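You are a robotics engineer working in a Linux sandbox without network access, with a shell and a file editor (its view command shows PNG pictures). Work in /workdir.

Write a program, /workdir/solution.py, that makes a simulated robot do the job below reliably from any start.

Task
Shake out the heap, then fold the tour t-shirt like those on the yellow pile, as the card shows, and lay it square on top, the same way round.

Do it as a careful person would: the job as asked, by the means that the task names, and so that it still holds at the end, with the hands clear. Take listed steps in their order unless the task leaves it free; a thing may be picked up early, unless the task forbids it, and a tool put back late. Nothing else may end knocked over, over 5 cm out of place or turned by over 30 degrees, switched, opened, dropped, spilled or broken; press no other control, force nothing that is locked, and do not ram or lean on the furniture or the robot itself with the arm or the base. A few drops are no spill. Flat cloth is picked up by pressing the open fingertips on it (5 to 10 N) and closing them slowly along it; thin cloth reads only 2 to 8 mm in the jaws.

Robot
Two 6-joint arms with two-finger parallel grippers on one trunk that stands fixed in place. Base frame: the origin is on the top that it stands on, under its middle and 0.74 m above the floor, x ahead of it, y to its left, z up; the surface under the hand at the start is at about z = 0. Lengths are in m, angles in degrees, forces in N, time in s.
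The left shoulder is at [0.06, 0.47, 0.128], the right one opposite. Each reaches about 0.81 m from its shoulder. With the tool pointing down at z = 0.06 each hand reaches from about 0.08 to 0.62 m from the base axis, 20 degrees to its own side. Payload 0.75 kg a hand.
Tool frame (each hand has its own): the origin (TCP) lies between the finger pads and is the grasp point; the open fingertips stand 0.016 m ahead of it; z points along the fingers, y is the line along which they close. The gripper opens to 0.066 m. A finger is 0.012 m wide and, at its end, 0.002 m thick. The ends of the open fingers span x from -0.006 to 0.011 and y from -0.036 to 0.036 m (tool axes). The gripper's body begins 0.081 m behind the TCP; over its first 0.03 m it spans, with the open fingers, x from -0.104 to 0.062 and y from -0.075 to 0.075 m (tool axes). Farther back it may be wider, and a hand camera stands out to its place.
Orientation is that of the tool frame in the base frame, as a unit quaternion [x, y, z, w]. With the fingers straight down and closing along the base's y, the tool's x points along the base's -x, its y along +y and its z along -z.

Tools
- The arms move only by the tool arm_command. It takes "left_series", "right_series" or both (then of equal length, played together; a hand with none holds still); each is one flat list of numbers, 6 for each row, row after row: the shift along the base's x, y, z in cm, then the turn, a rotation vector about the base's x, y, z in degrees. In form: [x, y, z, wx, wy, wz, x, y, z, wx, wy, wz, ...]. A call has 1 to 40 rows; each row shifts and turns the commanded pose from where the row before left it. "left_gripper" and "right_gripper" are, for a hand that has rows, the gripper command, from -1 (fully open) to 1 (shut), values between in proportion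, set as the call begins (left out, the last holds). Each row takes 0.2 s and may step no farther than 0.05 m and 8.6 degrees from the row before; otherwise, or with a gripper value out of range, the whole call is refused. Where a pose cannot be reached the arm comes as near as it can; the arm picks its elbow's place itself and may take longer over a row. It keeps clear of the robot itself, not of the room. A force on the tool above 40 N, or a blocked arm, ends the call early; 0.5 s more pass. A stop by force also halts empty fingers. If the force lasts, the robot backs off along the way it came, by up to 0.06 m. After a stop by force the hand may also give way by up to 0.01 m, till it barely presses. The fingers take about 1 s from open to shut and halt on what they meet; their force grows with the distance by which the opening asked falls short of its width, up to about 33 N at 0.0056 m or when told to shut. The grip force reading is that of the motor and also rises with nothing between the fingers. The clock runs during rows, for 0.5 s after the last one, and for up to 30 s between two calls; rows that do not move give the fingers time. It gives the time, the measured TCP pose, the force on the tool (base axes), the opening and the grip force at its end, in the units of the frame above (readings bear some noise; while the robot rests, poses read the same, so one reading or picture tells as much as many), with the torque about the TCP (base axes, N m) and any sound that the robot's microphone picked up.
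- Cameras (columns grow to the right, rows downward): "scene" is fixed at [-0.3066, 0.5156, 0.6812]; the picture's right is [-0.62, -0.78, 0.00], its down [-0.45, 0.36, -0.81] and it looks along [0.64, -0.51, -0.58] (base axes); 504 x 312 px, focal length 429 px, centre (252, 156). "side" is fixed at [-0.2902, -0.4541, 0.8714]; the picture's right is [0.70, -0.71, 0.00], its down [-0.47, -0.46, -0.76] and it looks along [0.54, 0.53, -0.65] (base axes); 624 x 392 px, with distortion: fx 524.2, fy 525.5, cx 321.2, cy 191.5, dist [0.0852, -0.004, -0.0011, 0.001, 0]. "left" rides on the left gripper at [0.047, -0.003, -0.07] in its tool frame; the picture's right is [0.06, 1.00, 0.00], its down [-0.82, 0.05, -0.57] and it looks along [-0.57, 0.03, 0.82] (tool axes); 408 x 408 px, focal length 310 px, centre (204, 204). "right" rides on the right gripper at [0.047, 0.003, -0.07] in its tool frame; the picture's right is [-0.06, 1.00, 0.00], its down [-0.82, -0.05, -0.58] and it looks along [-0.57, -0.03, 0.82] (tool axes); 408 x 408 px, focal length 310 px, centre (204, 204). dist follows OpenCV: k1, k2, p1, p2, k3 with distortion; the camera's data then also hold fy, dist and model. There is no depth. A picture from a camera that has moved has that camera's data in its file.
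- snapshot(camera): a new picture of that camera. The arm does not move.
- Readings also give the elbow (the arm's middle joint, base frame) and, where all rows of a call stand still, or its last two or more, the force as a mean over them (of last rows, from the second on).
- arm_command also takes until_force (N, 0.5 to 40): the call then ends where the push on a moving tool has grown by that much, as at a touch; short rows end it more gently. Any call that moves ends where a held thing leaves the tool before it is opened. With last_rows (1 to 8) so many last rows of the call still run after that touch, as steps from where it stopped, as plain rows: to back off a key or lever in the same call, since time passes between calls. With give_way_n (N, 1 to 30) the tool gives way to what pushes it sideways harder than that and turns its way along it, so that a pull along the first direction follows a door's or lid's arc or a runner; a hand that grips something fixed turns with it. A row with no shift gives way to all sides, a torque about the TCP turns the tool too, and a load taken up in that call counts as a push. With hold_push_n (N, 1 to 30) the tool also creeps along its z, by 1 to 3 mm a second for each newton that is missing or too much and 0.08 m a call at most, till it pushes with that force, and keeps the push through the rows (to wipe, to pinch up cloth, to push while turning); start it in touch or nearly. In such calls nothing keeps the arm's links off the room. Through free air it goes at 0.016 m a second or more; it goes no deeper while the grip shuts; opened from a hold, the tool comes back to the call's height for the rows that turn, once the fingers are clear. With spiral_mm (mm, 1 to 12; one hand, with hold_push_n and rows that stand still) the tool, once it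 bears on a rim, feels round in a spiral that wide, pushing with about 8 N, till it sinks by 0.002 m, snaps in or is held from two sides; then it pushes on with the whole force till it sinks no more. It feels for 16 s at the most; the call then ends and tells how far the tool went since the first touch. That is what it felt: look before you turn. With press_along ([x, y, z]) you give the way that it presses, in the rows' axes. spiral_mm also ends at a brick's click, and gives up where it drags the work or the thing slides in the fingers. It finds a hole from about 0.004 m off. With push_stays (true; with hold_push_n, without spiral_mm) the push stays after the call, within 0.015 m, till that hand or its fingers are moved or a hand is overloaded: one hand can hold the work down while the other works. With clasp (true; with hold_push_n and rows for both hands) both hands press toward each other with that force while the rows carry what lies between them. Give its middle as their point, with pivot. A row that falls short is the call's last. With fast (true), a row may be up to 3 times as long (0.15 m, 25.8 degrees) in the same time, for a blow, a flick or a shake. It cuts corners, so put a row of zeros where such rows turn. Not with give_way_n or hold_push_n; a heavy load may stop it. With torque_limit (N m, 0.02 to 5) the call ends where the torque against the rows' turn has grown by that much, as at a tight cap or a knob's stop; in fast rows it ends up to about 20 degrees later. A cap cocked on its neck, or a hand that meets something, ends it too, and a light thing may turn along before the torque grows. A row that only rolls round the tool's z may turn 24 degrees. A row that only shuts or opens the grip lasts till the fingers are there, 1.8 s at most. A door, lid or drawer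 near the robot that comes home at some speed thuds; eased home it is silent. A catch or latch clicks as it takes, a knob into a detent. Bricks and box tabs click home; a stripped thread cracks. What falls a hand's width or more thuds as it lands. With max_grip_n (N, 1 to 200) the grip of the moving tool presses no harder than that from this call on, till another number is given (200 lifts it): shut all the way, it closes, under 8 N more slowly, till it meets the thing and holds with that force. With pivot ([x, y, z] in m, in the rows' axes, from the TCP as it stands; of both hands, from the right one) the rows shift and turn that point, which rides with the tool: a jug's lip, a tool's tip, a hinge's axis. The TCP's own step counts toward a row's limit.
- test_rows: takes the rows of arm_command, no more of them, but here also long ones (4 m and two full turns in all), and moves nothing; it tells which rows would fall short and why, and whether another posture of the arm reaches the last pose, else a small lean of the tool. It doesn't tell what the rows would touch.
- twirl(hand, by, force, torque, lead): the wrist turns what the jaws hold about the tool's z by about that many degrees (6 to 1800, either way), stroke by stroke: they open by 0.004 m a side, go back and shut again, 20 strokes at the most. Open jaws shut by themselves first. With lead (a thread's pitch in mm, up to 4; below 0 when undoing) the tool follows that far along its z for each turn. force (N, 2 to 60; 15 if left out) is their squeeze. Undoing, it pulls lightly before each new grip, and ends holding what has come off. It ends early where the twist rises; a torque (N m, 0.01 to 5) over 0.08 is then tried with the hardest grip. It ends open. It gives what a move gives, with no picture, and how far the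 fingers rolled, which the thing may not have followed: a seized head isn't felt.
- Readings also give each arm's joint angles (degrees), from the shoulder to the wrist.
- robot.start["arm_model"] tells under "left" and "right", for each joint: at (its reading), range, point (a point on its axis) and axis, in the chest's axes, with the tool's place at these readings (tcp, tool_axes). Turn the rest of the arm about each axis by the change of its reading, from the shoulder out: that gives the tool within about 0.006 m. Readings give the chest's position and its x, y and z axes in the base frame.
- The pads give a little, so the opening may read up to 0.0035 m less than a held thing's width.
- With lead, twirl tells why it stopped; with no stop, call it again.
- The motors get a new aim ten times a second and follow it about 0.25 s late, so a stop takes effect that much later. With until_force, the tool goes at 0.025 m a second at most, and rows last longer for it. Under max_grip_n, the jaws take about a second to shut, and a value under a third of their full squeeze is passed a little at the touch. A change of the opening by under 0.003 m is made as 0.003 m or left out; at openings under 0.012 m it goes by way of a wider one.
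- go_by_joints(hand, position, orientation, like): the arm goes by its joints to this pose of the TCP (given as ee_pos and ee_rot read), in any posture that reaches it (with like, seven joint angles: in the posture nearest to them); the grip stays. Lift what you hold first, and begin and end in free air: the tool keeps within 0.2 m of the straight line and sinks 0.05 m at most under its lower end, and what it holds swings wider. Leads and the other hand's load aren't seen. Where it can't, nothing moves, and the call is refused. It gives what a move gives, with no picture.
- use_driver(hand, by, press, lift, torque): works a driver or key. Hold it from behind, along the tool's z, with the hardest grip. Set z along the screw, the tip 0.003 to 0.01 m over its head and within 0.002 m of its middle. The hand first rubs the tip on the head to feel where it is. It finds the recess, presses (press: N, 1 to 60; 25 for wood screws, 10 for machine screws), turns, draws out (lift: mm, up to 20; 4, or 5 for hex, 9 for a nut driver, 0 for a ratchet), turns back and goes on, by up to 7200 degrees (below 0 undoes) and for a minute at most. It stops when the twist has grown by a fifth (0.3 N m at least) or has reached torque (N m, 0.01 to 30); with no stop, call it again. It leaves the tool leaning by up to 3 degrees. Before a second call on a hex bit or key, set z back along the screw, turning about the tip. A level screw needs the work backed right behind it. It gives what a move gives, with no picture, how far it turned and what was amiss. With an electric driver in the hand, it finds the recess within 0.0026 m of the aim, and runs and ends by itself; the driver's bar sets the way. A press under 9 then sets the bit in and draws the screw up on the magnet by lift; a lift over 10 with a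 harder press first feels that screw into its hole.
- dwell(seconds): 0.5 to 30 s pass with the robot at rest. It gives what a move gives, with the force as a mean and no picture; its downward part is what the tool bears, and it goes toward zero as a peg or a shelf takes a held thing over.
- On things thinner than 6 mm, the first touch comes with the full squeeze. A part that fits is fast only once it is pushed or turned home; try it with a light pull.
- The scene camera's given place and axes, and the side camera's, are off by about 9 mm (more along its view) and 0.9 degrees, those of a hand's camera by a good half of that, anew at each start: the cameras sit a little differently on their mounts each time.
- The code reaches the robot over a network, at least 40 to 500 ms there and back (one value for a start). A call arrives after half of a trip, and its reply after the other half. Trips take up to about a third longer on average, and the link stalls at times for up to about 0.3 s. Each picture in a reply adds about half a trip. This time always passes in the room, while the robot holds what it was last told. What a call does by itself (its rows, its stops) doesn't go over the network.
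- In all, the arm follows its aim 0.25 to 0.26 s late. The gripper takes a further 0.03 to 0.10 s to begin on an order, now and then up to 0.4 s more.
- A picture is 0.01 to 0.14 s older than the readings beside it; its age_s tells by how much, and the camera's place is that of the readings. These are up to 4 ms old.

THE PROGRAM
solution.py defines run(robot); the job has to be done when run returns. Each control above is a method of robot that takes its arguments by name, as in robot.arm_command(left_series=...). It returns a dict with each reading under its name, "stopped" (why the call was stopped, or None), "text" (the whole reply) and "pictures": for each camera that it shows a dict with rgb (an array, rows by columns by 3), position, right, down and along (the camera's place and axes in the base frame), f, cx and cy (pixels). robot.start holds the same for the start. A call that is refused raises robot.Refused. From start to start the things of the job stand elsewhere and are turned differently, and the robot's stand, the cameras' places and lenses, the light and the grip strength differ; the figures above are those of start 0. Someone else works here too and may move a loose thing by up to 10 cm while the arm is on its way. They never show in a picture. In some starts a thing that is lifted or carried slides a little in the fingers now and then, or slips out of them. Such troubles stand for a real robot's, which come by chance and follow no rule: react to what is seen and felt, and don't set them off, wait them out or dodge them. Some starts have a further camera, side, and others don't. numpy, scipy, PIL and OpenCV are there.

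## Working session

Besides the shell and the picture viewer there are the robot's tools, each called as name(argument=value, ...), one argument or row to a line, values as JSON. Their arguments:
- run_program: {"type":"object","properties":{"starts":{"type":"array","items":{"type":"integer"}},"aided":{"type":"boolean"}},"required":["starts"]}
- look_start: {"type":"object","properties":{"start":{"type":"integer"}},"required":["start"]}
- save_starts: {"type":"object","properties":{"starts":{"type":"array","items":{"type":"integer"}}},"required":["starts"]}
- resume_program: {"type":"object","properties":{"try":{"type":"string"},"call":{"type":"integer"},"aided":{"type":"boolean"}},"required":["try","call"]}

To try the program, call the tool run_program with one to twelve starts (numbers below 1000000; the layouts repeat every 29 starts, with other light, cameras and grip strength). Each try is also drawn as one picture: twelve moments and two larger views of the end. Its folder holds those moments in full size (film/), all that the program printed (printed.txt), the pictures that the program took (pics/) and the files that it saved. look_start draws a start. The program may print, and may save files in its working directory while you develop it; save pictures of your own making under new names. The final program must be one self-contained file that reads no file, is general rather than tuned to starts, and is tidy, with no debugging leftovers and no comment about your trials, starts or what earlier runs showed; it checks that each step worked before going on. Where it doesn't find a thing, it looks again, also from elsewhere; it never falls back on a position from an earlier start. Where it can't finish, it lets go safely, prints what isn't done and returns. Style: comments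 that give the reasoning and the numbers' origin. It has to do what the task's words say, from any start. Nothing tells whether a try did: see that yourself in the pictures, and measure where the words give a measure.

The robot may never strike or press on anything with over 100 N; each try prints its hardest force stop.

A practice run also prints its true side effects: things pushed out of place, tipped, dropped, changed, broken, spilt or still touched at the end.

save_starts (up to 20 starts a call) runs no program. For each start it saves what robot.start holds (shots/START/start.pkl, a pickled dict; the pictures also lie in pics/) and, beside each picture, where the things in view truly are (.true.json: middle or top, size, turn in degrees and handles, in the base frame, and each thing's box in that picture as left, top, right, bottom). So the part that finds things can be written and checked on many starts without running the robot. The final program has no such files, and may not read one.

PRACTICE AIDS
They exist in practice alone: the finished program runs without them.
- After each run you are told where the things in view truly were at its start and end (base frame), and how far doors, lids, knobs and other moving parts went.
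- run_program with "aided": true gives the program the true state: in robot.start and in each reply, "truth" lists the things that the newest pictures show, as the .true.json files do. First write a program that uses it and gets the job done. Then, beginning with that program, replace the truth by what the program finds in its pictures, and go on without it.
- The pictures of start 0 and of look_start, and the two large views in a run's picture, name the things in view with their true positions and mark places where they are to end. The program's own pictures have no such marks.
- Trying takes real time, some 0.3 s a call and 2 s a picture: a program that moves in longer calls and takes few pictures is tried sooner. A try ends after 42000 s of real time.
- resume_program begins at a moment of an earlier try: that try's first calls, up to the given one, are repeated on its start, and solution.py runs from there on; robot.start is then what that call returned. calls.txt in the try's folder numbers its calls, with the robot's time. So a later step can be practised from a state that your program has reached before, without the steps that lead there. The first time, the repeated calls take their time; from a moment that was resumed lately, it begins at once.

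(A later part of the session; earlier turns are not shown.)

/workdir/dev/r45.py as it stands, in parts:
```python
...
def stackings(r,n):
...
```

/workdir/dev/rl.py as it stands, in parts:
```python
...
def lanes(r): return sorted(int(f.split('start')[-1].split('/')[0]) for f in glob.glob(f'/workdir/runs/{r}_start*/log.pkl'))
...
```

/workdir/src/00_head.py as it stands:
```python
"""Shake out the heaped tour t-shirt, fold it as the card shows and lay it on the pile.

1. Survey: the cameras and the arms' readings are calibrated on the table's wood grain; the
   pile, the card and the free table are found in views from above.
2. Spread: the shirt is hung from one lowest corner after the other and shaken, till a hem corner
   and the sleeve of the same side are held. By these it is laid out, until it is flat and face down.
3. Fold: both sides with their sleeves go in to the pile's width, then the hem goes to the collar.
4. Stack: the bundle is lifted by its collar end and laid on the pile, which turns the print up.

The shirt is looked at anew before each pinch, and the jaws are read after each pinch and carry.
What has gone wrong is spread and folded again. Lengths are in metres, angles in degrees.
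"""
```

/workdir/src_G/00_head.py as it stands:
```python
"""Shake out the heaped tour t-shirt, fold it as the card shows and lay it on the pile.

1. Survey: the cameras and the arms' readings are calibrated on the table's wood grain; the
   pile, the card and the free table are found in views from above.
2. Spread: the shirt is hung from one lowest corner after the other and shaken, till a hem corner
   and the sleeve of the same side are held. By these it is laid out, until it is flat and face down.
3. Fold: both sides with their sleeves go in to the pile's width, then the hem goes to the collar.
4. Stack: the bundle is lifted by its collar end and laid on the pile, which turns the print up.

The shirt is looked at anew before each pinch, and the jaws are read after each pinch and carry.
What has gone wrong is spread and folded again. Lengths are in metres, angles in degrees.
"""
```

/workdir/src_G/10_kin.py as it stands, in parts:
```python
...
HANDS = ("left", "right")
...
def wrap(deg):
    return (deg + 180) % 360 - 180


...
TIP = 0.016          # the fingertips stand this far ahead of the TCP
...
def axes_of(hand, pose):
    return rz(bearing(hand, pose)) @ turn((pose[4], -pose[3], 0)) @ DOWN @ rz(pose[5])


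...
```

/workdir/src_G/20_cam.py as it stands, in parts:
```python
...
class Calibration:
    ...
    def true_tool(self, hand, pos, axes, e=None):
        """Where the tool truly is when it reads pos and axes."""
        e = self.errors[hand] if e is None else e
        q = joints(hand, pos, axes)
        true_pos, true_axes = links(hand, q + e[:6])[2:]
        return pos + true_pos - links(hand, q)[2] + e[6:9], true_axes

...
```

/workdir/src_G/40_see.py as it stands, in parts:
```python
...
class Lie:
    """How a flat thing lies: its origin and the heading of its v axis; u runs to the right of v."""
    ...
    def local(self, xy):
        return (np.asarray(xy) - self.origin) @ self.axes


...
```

```bash
cd /workdir/dev; cat > r46.py <<'E'
from r45 import *
rows=[]
for r in('022','024'):
  for n in lanes(r):
    for s in stackings(r,n):
        l=Lie(s['pl']['origin'],s['pl']['way']); o=[]; H=s['pl']['size'][2]; d={}
        for h in HANDS:
            R=s['relR']; p,A=s['C'].true_tool(h,np.array(R[h+'_ee_pos']),Rotation.from_quat(R[h+'_ee_rot']).as_matrix()); tip=p+TIP*A[:,2]; z=np.r_[A[:2,2]@l.axes,A[2,2]]; y=np.r_[A[:2,1]@l.axes,A[2,1]]; y*=np.sign(y[1])
            pc=s['rel']['pose'][h]; tc=pc[:3]+TIP*axes_of(h,pc)[:,2]
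            o.append('%s tip%s cmd%s back%.0f side%.0f y%s'%(h[0],(np.r_[l.local(tip[:2]),tip[2]-H]*1e3).round().astype(int).tolist(),(np.r_[l.local(tc[:2]),tc[2]-H]*1e3).round().astype(int).tolist(),np.degrees(np.arctan2(-z[1],-z[2])),np.degrees(np.arcsin(z[0])),y.round(2).tolist()))
        t=s['tr']; hang=np.mean([Lie(*s['lie']['lie']).local(sp['inner'])[1] for sp in s['spots'].values()])
        print(n,'way%.0f'%wrap(l.way),'pile',l.origin.round(2),'size%.0f hang%.0f op%.0f'%(s['lie']['size']*1e3,hang*1e3,s['spots']['left']['opening']*1e3),'neck',(np.r_[l.local(t['neck'][:2]),t['neck'][2]-.041]*1e3).round().astype(int).tolist(),'top%.0f'%(t['top_z']*1e3-41),'print',(l.local(s['label'][:2])*1e3-l.local(s['pl']['label'][:2])*1e3).round() if s['label'] is not None else None); print('     ',*o)
E
python3 r46.py
```

```text
58 way14 pile [ 0.06 -0.23] size244 hang180 op57 neck [5, 93, 20] top42 print [18. -6.]
      l tip[-61, 70, 33] cmd[-60, 68, 35] back47 side24 y[0.19, 0.72, -0.66] r tip[60, 61, 26] cmd[59, 68, 24] back48 side-27 y[-0.15, 0.72, -0.68]
73 way14 pile [ 0.12 -0.2 ] size255 hang168 op66 neck [25, 93, 15] top52 print [18. 10.]
      l tip[-60, 55, 35] cmd[-59, 55, 37] back48 side24 y[0.16, 0.71, -0.68] r tip[60, 52, 25] cmd[59, 55, 20] back48 side-26 y[-0.17, 0.71, -0.68]
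82 way14 pile [ 0.16 -0.21] size253 hang171 op66 neck [8, 99, 5] top40 print [ 8. -4.]
      l tip[-63, 56, 31] cmd[-59, 58, 39] back48 side24 y[0.17, 0.72, -0.67] r tip[58, 52, 28] cmd[59, 59, 24] back48 side-26 y[-0.17, 0.71, -0.68]
84 way7 pile [ 0.17 -0.24] size250 hang175 op66 neck [8, 94, 2] top37 print [5. 6.]
      l tip[-63, 51, 34] cmd[-59, 62, 40] back50 side36 y[0.25, 0.75, -0.62] r tip[58, 56, 26] cmd[59, 62, 20] back47 side-21 y[-0.13, 0.71, -0.69]
93 way5 pile [ 0.17 -0.2 ] size250 hang173 op66 neck [7, 92, 2] top47 print [7. 2.]
      l tip[-64, 61, 30] cmd[-59, 66, 39] back47 side27 y[0.19, 0.74, -0.65] r tip[59, 58, 25] cmd[59, 66, 24] back48 side-21 y[-0.15, 0.71, -0.69]
94 way-9 pile [ 0.12 -0.23] size259 hang171 op66 neck [9, 43, 30] top72 print [18. 15.]
      l tip[-62, 60, 29] cmd[-59, 65, 40] back43 side45 y[0.22, 0.85, -0.48] r tip[61, 65, 26] cmd[59, 65, 25] back47 side-21 y[-0.1, 0.71, -0.7]
97 way-18 pile [ 0.18 -0.2 ] size255 hang169 op66 neck [22, 108, 2] top44 print [30. 22.]
      l tip[-59, 56, 30] cmd[-60, 63, 36] back27 side52 y[0.14, 0.95, -0.29] r tip[63, 57, 28] cmd[59, 63, 24] back47 side-20 y[-0.13, 0.72, -0.69]
97 way-18 pile [ 0.18 -0.2 ] size257 hang170 op66 neck [10, 54, 32] top74 print [19. 14.]
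      l tip[-58, 57, 27] cmd[-60, 63, 35] back27 side52 y[0.14, 0.95, -0.3] r tip[61, 59, 28] cmd[59, 63, 23] back47 side-20 y[-0.14, 0.71, -0.68]
99 way26 pile [ 0.19 -0.25] size253 hang170 op66 neck [10, 99, 4] top44 print [5. 9.]
      l tip[-59, 61, 37] cmd[-59, 62, 42] back47 side24 y[0.18, 0.72, -0.67] r tip[58, 56, 25] cmd[59, 62, 21] back49 side-25 y[-0.17, 0.7, -0.69]
100 way-12 pile [ 0.18 -0.2 ] size249 hang174 op66 neck [18, 84, 15] top56 print [12.  5.]
      l tip[-60, 58, 33] cmd[-59, 68, 40] back36 side48 y[0.19, 0.9, -0.39] r tip[58, 63, 25] cmd[58, 68, 17] back48 side-20 y[-0.15, 0.7, -0.7]
103 way2 pile [ 0.1  -0.21] size252 hang173 op66 neck [5, 109, 22] top50 print [-2. 28.]
      l tip[-62, 64, 29] cmd[-60, 66, 29] back47 side24 y[0.15, 0.72, -0.68] r tip[59, 66, 26] cmd[59, 66, 24] back48 side-24 y[-0.14, 0.71, -0.69]
110 way5 pile [ 0.11 -0.19] size253 hang171 op66 neck [-8, 100, 5] top44 print [ 6. 17.]
      l tip[-64, 56, 30] cmd[-59, 64, 38] back47 side24 y[0.17, 0.72, -0.67] r tip[62, 58, 25] cmd[59, 64, 24] back48 side-26 y[-0.18, 0.72, -0.67]
112 way22 pile [ 0.18 -0.25] size250 hang174 op66 neck [12, 107, 6] top42 print [8. 5.]
      l tip[-57, 64, 35] cmd[-59, 65, 45] back47 side24 y[0.18, 0.72, -0.67] r tip[57, 59, 25] cmd[59, 65, 23] back49 side-25 y[-0.18, 0.71, -0.68]
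115 way-2 pile [ 0.15 -0.17] size247 hang172 op64 neck [3, 95, 4] top61 print [19.  8.]
      l tip[-53, 64, 27] cmd[-49, 68, 33] back46 side29 y[0.19, 0.76, -0.63] r tip[71, 63, 27] cmd[70, 68, 23] back47 side-20 y[-0.13, 0.71, -0.69]
```

```bash
cd /workdir/dev; python3 r5.py 024 "[88,101]" "o>.78" 8
```

```text
45
```

View /workdir/view/a.jpg

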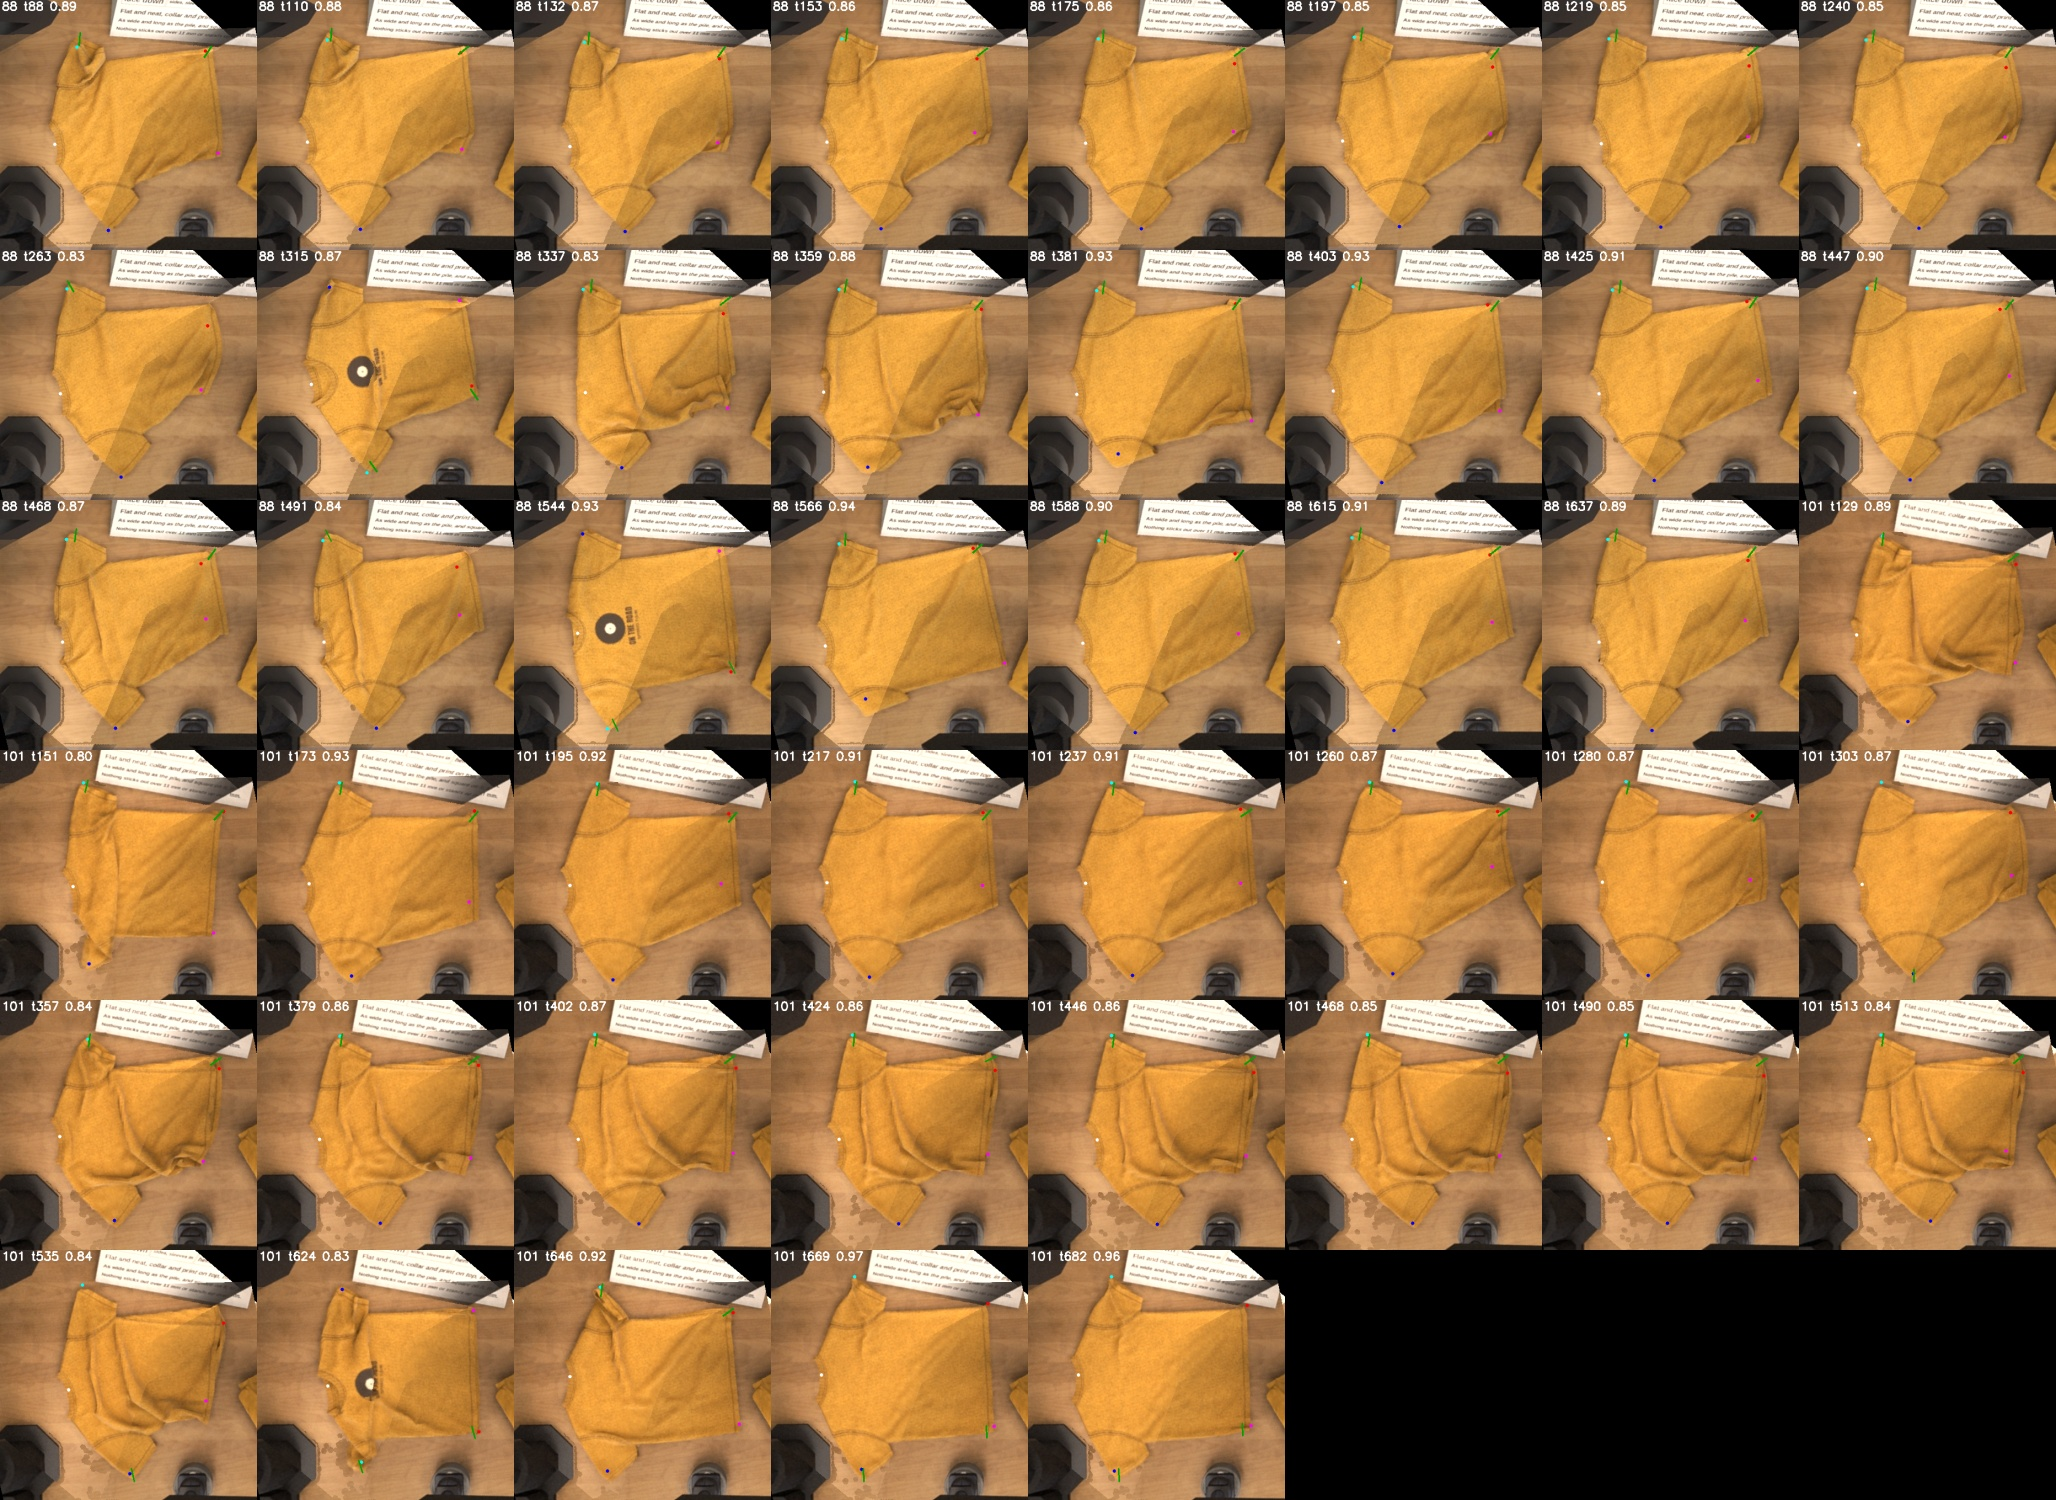

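```bash
cd /workdir/dev; python3 r5.py 024 "[87,94,100,103,112]" "o>.72" 9
```

```text
52
```

View /workdir/view/a.jpg

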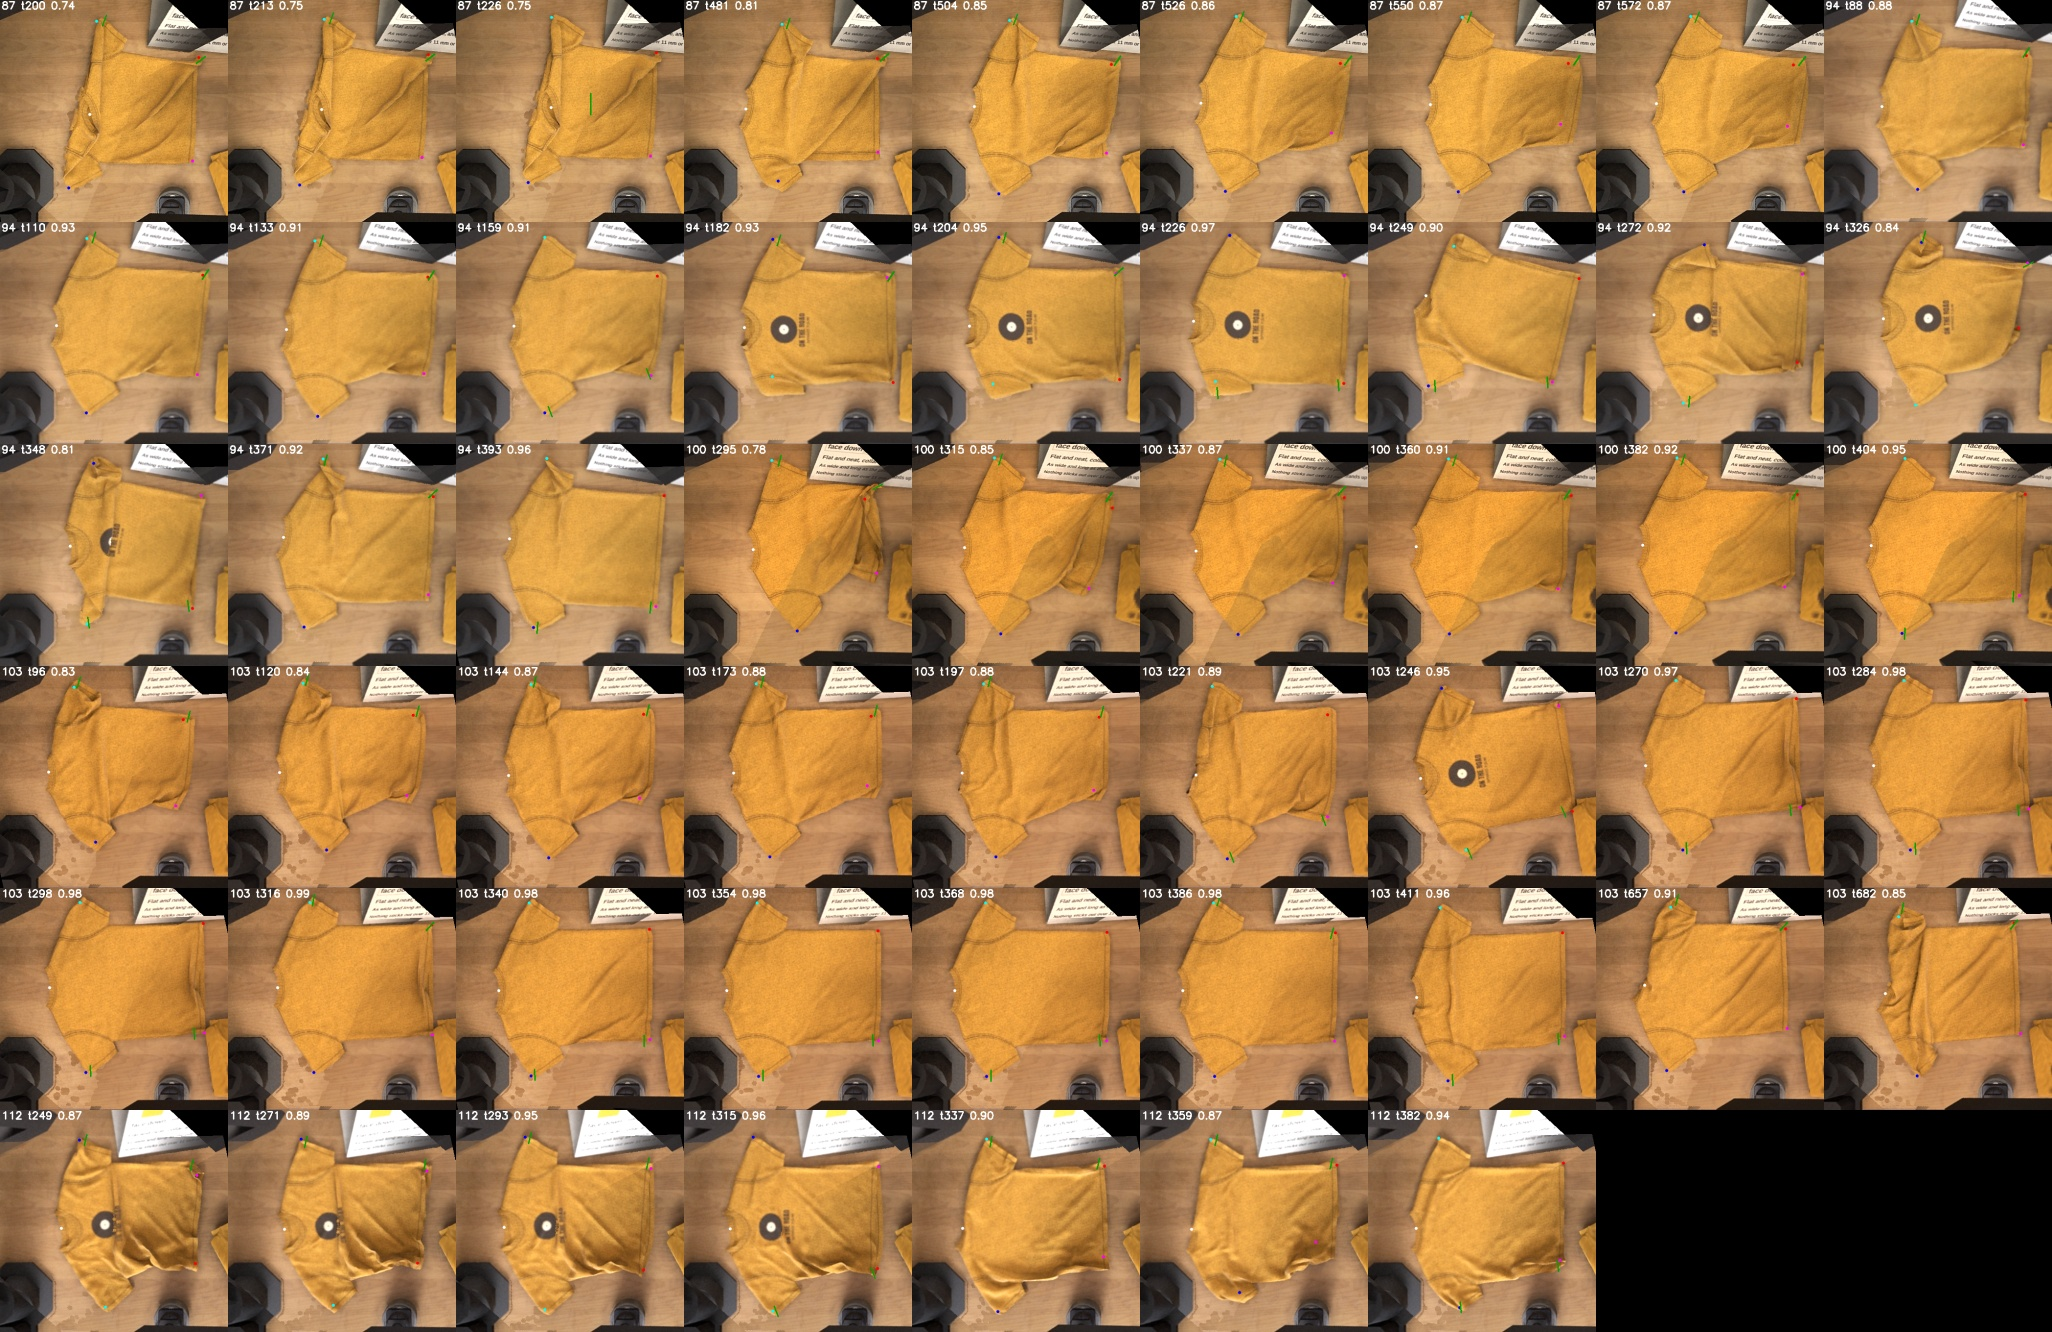

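```bash
cd /workdir/dev; wc -l src/*.py; cat src/00_head.py src/60_hands.py
```

```text
wc: 'src/*.py': No such file or directory
cat: src/00_head.py: No such file or directory
cat: src/60_hands.py: No such file or directory
```

```bash
cd /workdir/dev; cat src/70_job.py src/72_spread.py
```

```text
cat: src/70_job.py: No such file or directory
cat: src/72_spread.py: No such file or directory
```

```bash
cd /workdir; ls; ls dev | head -150; cat dev/clean.py; cat dev/build.py; find . -name "72_spread.py" | head
```

```text
dev
old
pics
runs
shots
solution.py
src
src_B
src_C
src_D
src_E
src_E0
src_F
src_G
src_scoop
st
start0
view
ba0.py
ba1.py
build.py
cal_run.py
card.py
clean.py
cloth.py
cmp.py
col.py
cov.py
cov2.py
crop.py
d1.py
d2.py
dims.py
ds.py
dur.py
e1.py
ed.py
ex.py
f1.py
f2.py
f3.py
fake.py
g1.py
g2.py
goA.py
goB.py
goC.py
goD.py
goE.py
goF.py
goG.py
goG22.py
goS.py
hang.py
jit.py
k1.py
kin.py
lay.py
lib.py
logged.py
m.py
many.py
mkstate.py
mont.py
o1.py
o2.py
o3.py
p1.py
p2.py
p3.py
p4.py
p5.py
pick.py
pile0.py
pile1.py
prof.py
q.py
q2.py
q3.py
q4.py
r1.py
r10.py
r11.py
r12.py
r13.py
r14.py
r15.py
r16.py
r17.py
r2.py
r20.py
r21.py
r22.py
r23.py
r24.py
r25.py
r26.py
r27.py
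r28.py
r29.py
r3.py
r30.py
r31.py
r32.py
r33.py
r34.py
r35.py
r36.py
r37.py
r38.py
r39.py
r4.py
r40.py
r41.py
r42.py
r43.py
r44.py
r45.py
r46.py
r5.py
r6.py
r7.py
r8.py
r9.py
rl.py
runA.py
s1.py
sag.py
sheet.py
st.py
surv.py
sv.py
t1.py
t2.py
t3.py
t4.py
t5.py
tips.py
top.py
tops.py
tryA.py
tryB.py
x0.py
x1.py
x2.py
x3.py
xe.py
xh.py
xh2.py
xt.py
xt2.py
xv.py
xw.py
zoom.py
# clean.py : solution.py from src only
import glob
s='\n\n'.join(open(f).read() for f in sorted(glob.glob('/workdir/src/[0-8]*.py')))
open('/workdir/solution.py','w').write(s); compile(s,'s','exec'); print(len(s.splitlines()),'lines; longest',max(map(len,s.splitlines())))
# usage: build.py runfile  -> solution.py (dev build)
import glob,sys
s=''.join(open(f).read()+'\n\n' for f in sorted(glob.glob('/workdir/src/[1-8]*.py')))
s+=open('/workdir/dev/logged.py').read()+''.join(open('/workdir/dev/'+f).read() for f in sys.argv[1:])
s='import os\nos.environ.setdefault("OPENBLAS_NUM_THREADS","1")\n'+s
open('/workdir/solution.py','w').write(s); compile(s,'s','exec')
./src_B/72_spread.py
./src/72_spread.py
./src_C/72_spread.py
./src_F/72_spread.py
./src_G/72_spread.py
./src_D/72_spread.py
./src_E0/72_spread.py
./src_scoop/72_spread.py
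./src_E/72_spread.py
```

```bash
cd /workdir; wc -l src/*.py; cat src/00_head.py src/60_hands.py
```

```text
   12 src/00_head.py
  173 src/10_kin.py
  242 src/20_cam.py
  223 src/30_arms.py
  253 src/40_see.py
   80 src/50_table.py
  225 src/60_hands.py
  133 src/70_job.py
  288 src/72_spread.py
  119 src/74_fold.py
   88 src/76_stack.py
   44 src/78_run.py
 1880 total
"""Shake out the heaped tour t-shirt, fold it as the card shows and lay it on the pile.

1. Survey: the cameras and the arms' readings are calibrated on the table's wood grain; the
   pile, the card and the free table are found in views from above.
2. Spread: the shirt is hung from one lowest corner after the other and shaken, till a hem corner
   and the sleeve of the same side are held. By these it is laid out, until it is flat and face down.
3. Fold: both sides with their sleeves go in to the pile's width, then the hem goes to the collar.
4. Stack: the bundle is lifted by its collar end and laid on the pile, which turns the print up.

The shirt is looked at anew before each pinch, and the jaws are read after each pinch and carry.
What has gone wrong is spread and folded again. Lengths are in metres, angles in degrees.
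"""
# ---------------------------------------------------------------- pinching

PRESS = 0.003       # aiming this far under the table makes the soft joints press with 5 to 10 N
RELEASE = 0.03      # wider open, low fingers would drag the cloth apart
CORNER_GRIP, CORNER_OPENING = 0.024, 0.034
MOST_TILT = 13      # about the fingertips' line; more would carry the wrist out of reach


class Spot:
    """A pinch: one fingertip lands on the cloth at inner, the other one the opening farther outward.

    The closing line may be skewed from that heading by the angles given, at a cost. The outer
    fingertip comes down to the height, and the inner one stays higher by the cloth's thickness.
    """

    def __init__(self, inner, outward, opening, skews, height=0.0, thickness=0.0):
        self.inner, self.outward, self.opening = np.asarray(inner, float), outward, opening
        self.skews, self.height, self.thickness = skews, height, thickness
        self.unroll = 0.0      # by how much the wrist will have to roll back afterwards

    def pose(self, hand, grasp, opening):
        """The pose in which the fingers, so far open, just touch; a grasp is a skew, a flip and a lean."""
        skew, flip, lean = grasp
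        tilt = min(np.degrees(self.thickness / opening), MOST_TILT)
        upright = turn(at(toward(self.outward + skew + 90), 0) * tilt) @ rz(self.outward + skew + flip) @ DOWN
        middle = self.inner + toward(self.outward + skew) * opening / 2
        return touching(hand, at(middle, self.height), turn(upright[:, 1] * lean) @ upright, opening)

    def poses(self, hand, grasp):
        return [self.pose(hand, grasp, self.opening)]

    def closing(self, hand, grasp):
        """The steps from landing to holding, each a pose, an opening and a time."""
        # The fingers need 0.3 s to begin and shut at their full opening a second; meanwhile they sink on.
        return [(raised(self.pose(hand, grasp, self.opening), -PRESS - 0.0005), 0.0, 0.3 + self.opening / FULL_OPENING)]

    def cost(self, skew, lean, axes):
        return abs(skew) + lean**2 / 30

    def choices(self, room, hand):
        """The grasps that are in reach, each with its cost and its pose, best first.

        The fingertips' heights are set, so the tool is free to lean about its closing line only.
        """
        found = []
        for grasp in itertools.product(self.skews, (-90, 90), range(-42, 43, 6)):
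            poses, (skew, _, lean) = self.poses(hand, grasp), grasp
            if all(abs(p[5]) < 166 and beyond(hand, p) == 0 and not cramped(hand, p)
                   and room.gap({hand: p}) > room.MARGIN for p in poses):
                later = abs(poses[0][5] + skew - self.unroll)
                winding = 0.05 * (abs(poses[0][5]) + later) + max(later - 160, 0)
                found.append((self.cost(skew, lean, axes_of(hand, poses[0])) + winding, grasp, poses[0]))
        return sorted(found, key=lambda f: f[0])


class Step(Spot):
    """A pinch across the step from a thin layer up to a thick stack; each fingertip drags only what it bears on.

    The inner one pins the stack. To keep the outer one bearing, the jaws close by stages and tilt more at each.
    """

    def __init__(self, inner, outward, opening, slant):
        super().__init__(inner, outward, opening, range(-40, 41, 10), 0.001, 0.0065)
        self.slant = slant

    def cost(self, skew, lean, axes):
        """Skew and lean add up to the slant at which the fingers will stand on the hanging cloth."""
        slant = skew - np.degrees(np.arcsin(axes[:2, 2] @ toward(self.outward + 90)))
        return abs(slant - self.slant) + super().cost(skew, lean, axes) / 2

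    def poses(self, hand, grasp):
        return [self.pose(hand, grasp, w) for w in np.linspace(self.opening, 0.008, 4)]

    def closing(self, hand, grasp):
        stages = zip(self.poses(hand, grasp), np.linspace(self.opening, 0.008, 4))
        return [(raised(pose, -PRESS), w, ROW) if w > 0.01 else (raised(pose, -PRESS), 0.0, 3 * ROW)
                for pose, w in stages][1:]


def edge_spot(point, outward, grip, thickness, height=0.0):
    """A pinch across a straight edge, which lifts all its plies as a small flap and leaves no lasting crease.

    One fingertip lands by grip inside the edge, the other one clear of it.
    """
    return Spot(point - toward(outward) * grip, outward, min(grip + 0.01, FULL_OPENING), range(-50, 51, 10),
                height, thickness)


def corner_spot(tip, pointing, line=None):
    """A pinch across the edge at a corner; at best square to the line to the other hand, if that is given."""
    outward = pointing if line is None else pointing + wrap(2 * (line + 90 - pointing)) / 2
    skews = [s for s in range(-165, 166, 15) if abs(outward + s - pointing) <= 75]
    return Spot(tip - CORNER_GRIP * toward(pointing), outward, CORNER_OPENING, skews)


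def bound_for(spots, ends):
    """Tell the spots of both hands where they will be carried to."""
    turned = wrap(heading(ends["left"] - ends["right"]) - heading(spots["left"].inner - spots["right"].inner))
    for hand, spot in spots.items():
        spot.unroll = turned - bearing(hand, ends[hand]) + bearing(hand, spot.inner)
    return spots


def grasps_for(room, spots):
    """The grasps for one hand's spot or both hands' spots that keep the arms apart, best first."""
    options = [[(cost, h, grasp, room.balls(h, pose)) for cost, grasp, pose in s.choices(room, h)]
               for h, s in spots.items()]
    for choice in sorted(itertools.product(*options), key=lambda c: sum(option[0] for option in c)):
        if room.between(*(option[3] for option in choice)) > room.APART:
            yield {hand: grasp for _, hand, grasp, _ in choice}


def backward_lean(hand, point, way, most):
    """The lean that points the fingers as far back from a heading as the arm reaches; leaning across it helps."""
    local = rz(bearing(hand, point))[:2, :2]
    across = toward(way + 90) * np.sign(toward(way + 90) @ local[:, 0])
    leans = [side * across - back * toward(way) for back in range(most, -46, -5) for side in (0, 15, 30)]
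    return next((lean for lean in leans if beyond(hand, place(point + TIP * UP, *(lean @ local)), 3) == 0), leans[-1])


class Hands:
    """Pinching cloth, carrying it and letting it go."""

    def __init__(self, arms):
        self.arms = arms
        self.pinched, self.held = {}, {}      # the poses and the fingertips' places at the last pinch

    def landing(self, poses):
        """The move that presses the open fingertips down; a hand that has no part in it keeps out of the way."""
        def higher(height):
            return {h: raised(p, height) for h, p in poses.items()}

        move, above = self.arms.move(), higher(0.09)
        if len(poses) == 2 and length(poses["left"][:2] - poses["right"][:2]) < 0.27:
            # A rolling wrist trails the rest of its arm, so the hands finish rolling well apart.
            move.to({h: p + np.r_[0.05 * unit(p[:2] - above[OTHER[h]][:2]), 0.03, 0, 0, 0] for h, p in above.items()})
            move.wait(2 * ROW).to(above, rows=2)
        else:
            move.to({**{h: PARK[h] for h in HANDS if not self.arms.holds(h)}, **above})
        return move.straight(higher(0.012), 2).straight(higher(0.001 - PRESS), 1).wait(ROW)

    def plan(self, spots):
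        """The best grasps that the robot can reach and the move to them, or None.

        Grasps of about the same cost are much alike, so after one that fails, ever more are skipped.
        """
        for rank, grasps in enumerate(itertools.islice(grasps_for(self.arms.room, spots), 101)):
            if np.sqrt(rank) % 1 == 0:
                move = self.landing({h: s.poses(h, grasps[h])[0] for h, s in spots.items()})
                if move.in_reach():
                    return grasps, move
        return None

    def pinch(self, spots):
        arms, plan = self.arms, self.plan(spots)
        if plan is None:
            raise Trouble("the cloth is out of reach")
        grasps, move = plan
        if move.run({h: s.opening for h, s in spots.items()}):
            raise Missed("a hand met something on its way to the cloth")
        for step in zip(*(s.closing(h, grasps[h]) for h, s in spots.items())):
            poses, openings, seconds = zip(*step)
            arms.move().straight(dict(zip(spots, poses)), round(max(seconds) / ROW)).run(dict(zip(spots, openings)))
        self.pinched = dict(arms.pose)
        self.held = {h: (p[:3] + TIP * axes_of(h, p)[:, 2])[:2] for h, p in self.pinched.items()}
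        if not all(map(arms.holds, spots)):
            raise Missed("a pinch came up empty")

    def check(self, *hands):
        if self.arms.stopped or not all(map(self.arms.holds, hands)):
            raise Trouble(self.arms.stopped or "the cloth has slipped out")

    def skew(self, hand, line):
        """By how much the closing line at the pinch was off square to a heading."""
        return wrap(2 * (heading(axes_of(hand, self.pinched[hand])[:, 1]) - line - 90)) / 2

    def carrying(self, hand, xy, z, turned=0.0, lean=(0.0, 0.0)):
        """The pose with the fingertips at xy and z, turned by so much since the pinch.

        lean is the way in which the fingers point, seen from above, times their angle from upright.
        """
        first = self.pinched[hand]
        roll = np.clip(first[5] + bearing(hand, xy) - bearing(hand, first) - turned, -165, 165)
        pose = eased(hand, place(at(xy, z + TIP), *(lean @ rz(bearing(hand, xy))[:2, :2]), roll))
        pose[:3] += TIP * (-UP - axes_of(hand, pose)[:, 2])
        return pose

    def pair(self, centre, way, span, z, tilt=0.0, leans=(0.0, 0.0), squared=1.0, least_apart=0):
        """Poses for both hands, the left one lying toward way from the right one and higher by tilt.

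        The share squared of the pinches' skew is rolled out, so that the jaws lie flat on hanging cloth.
        """
        room, line = self.arms.room, heading(self.held["left"] - self.held["right"])
        half = np.sqrt(span**2 - tilt**2) * toward(way) / 2
        # The grippers are wider than a folded shirt, so close together they have to lean apart.
        for apart in range(least_apart, 40, 2):
            poses = {h: self.carrying(h, centre + k * half, z + k * tilt / 2, wrap(way - line) - squared * self.skew(h, line),
                                      lean - k * apart * toward(way))
                     for h, k, lean in zip(HANDS, (1, -1), np.broadcast_to(leans, (2, 2)))}
            if room.between(*(room.balls(h, p) for h, p in poses.items())) > room.APART:
                break
        return poses

    def put_down(self):
        """Lower what still hangs from the hands onto the middle of the table, and let it go."""
        arms = self.arms
        high = [h for h in HANDS if arms.holds(h) and arms.pose[h][2] > 0.15]
        if high:
            hand, roll = high[0], arms.pose[high[0]][5]
            self.let_go([OTHER[hand]])
            move = arms.move().to({OTHER[hand]: PARK[OTHER[hand]]}).by(UP * 0.1, [hand], CALM)
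            move.to({hand: place((0.3, 0.08, 0.5), 30, 0, roll)}, CALM)
            move.to({hand: place((0.3, 0.14, 0.06), 30, 0, roll)}, CALM).run()
        self.let_go()

    def let_go(self, hands=HANDS, sweep=None):
        """Open a little and draw the fingers back off the cloth; a sweep before that unrolls the flap they held."""
        arms = self.arms
        low = [h for h in hands if arms.pose[h][2] < 0.14 or arms.opening[h] == 0]
        if low:
            move = arms.move().wait(ROW)
            if sweep is not None:
                move.wait(ROW).by(sweep, low, rows=2)
            move.to({h: move.last[h][:3] - 0.05 * axes_of(h, arms.pose[h])[:, 2] for h in low}, rows=2)
            move.by(UP * 0.07, low, rows=1).run({h: max(arms.opening[h], RELEASE) for h in low})
```

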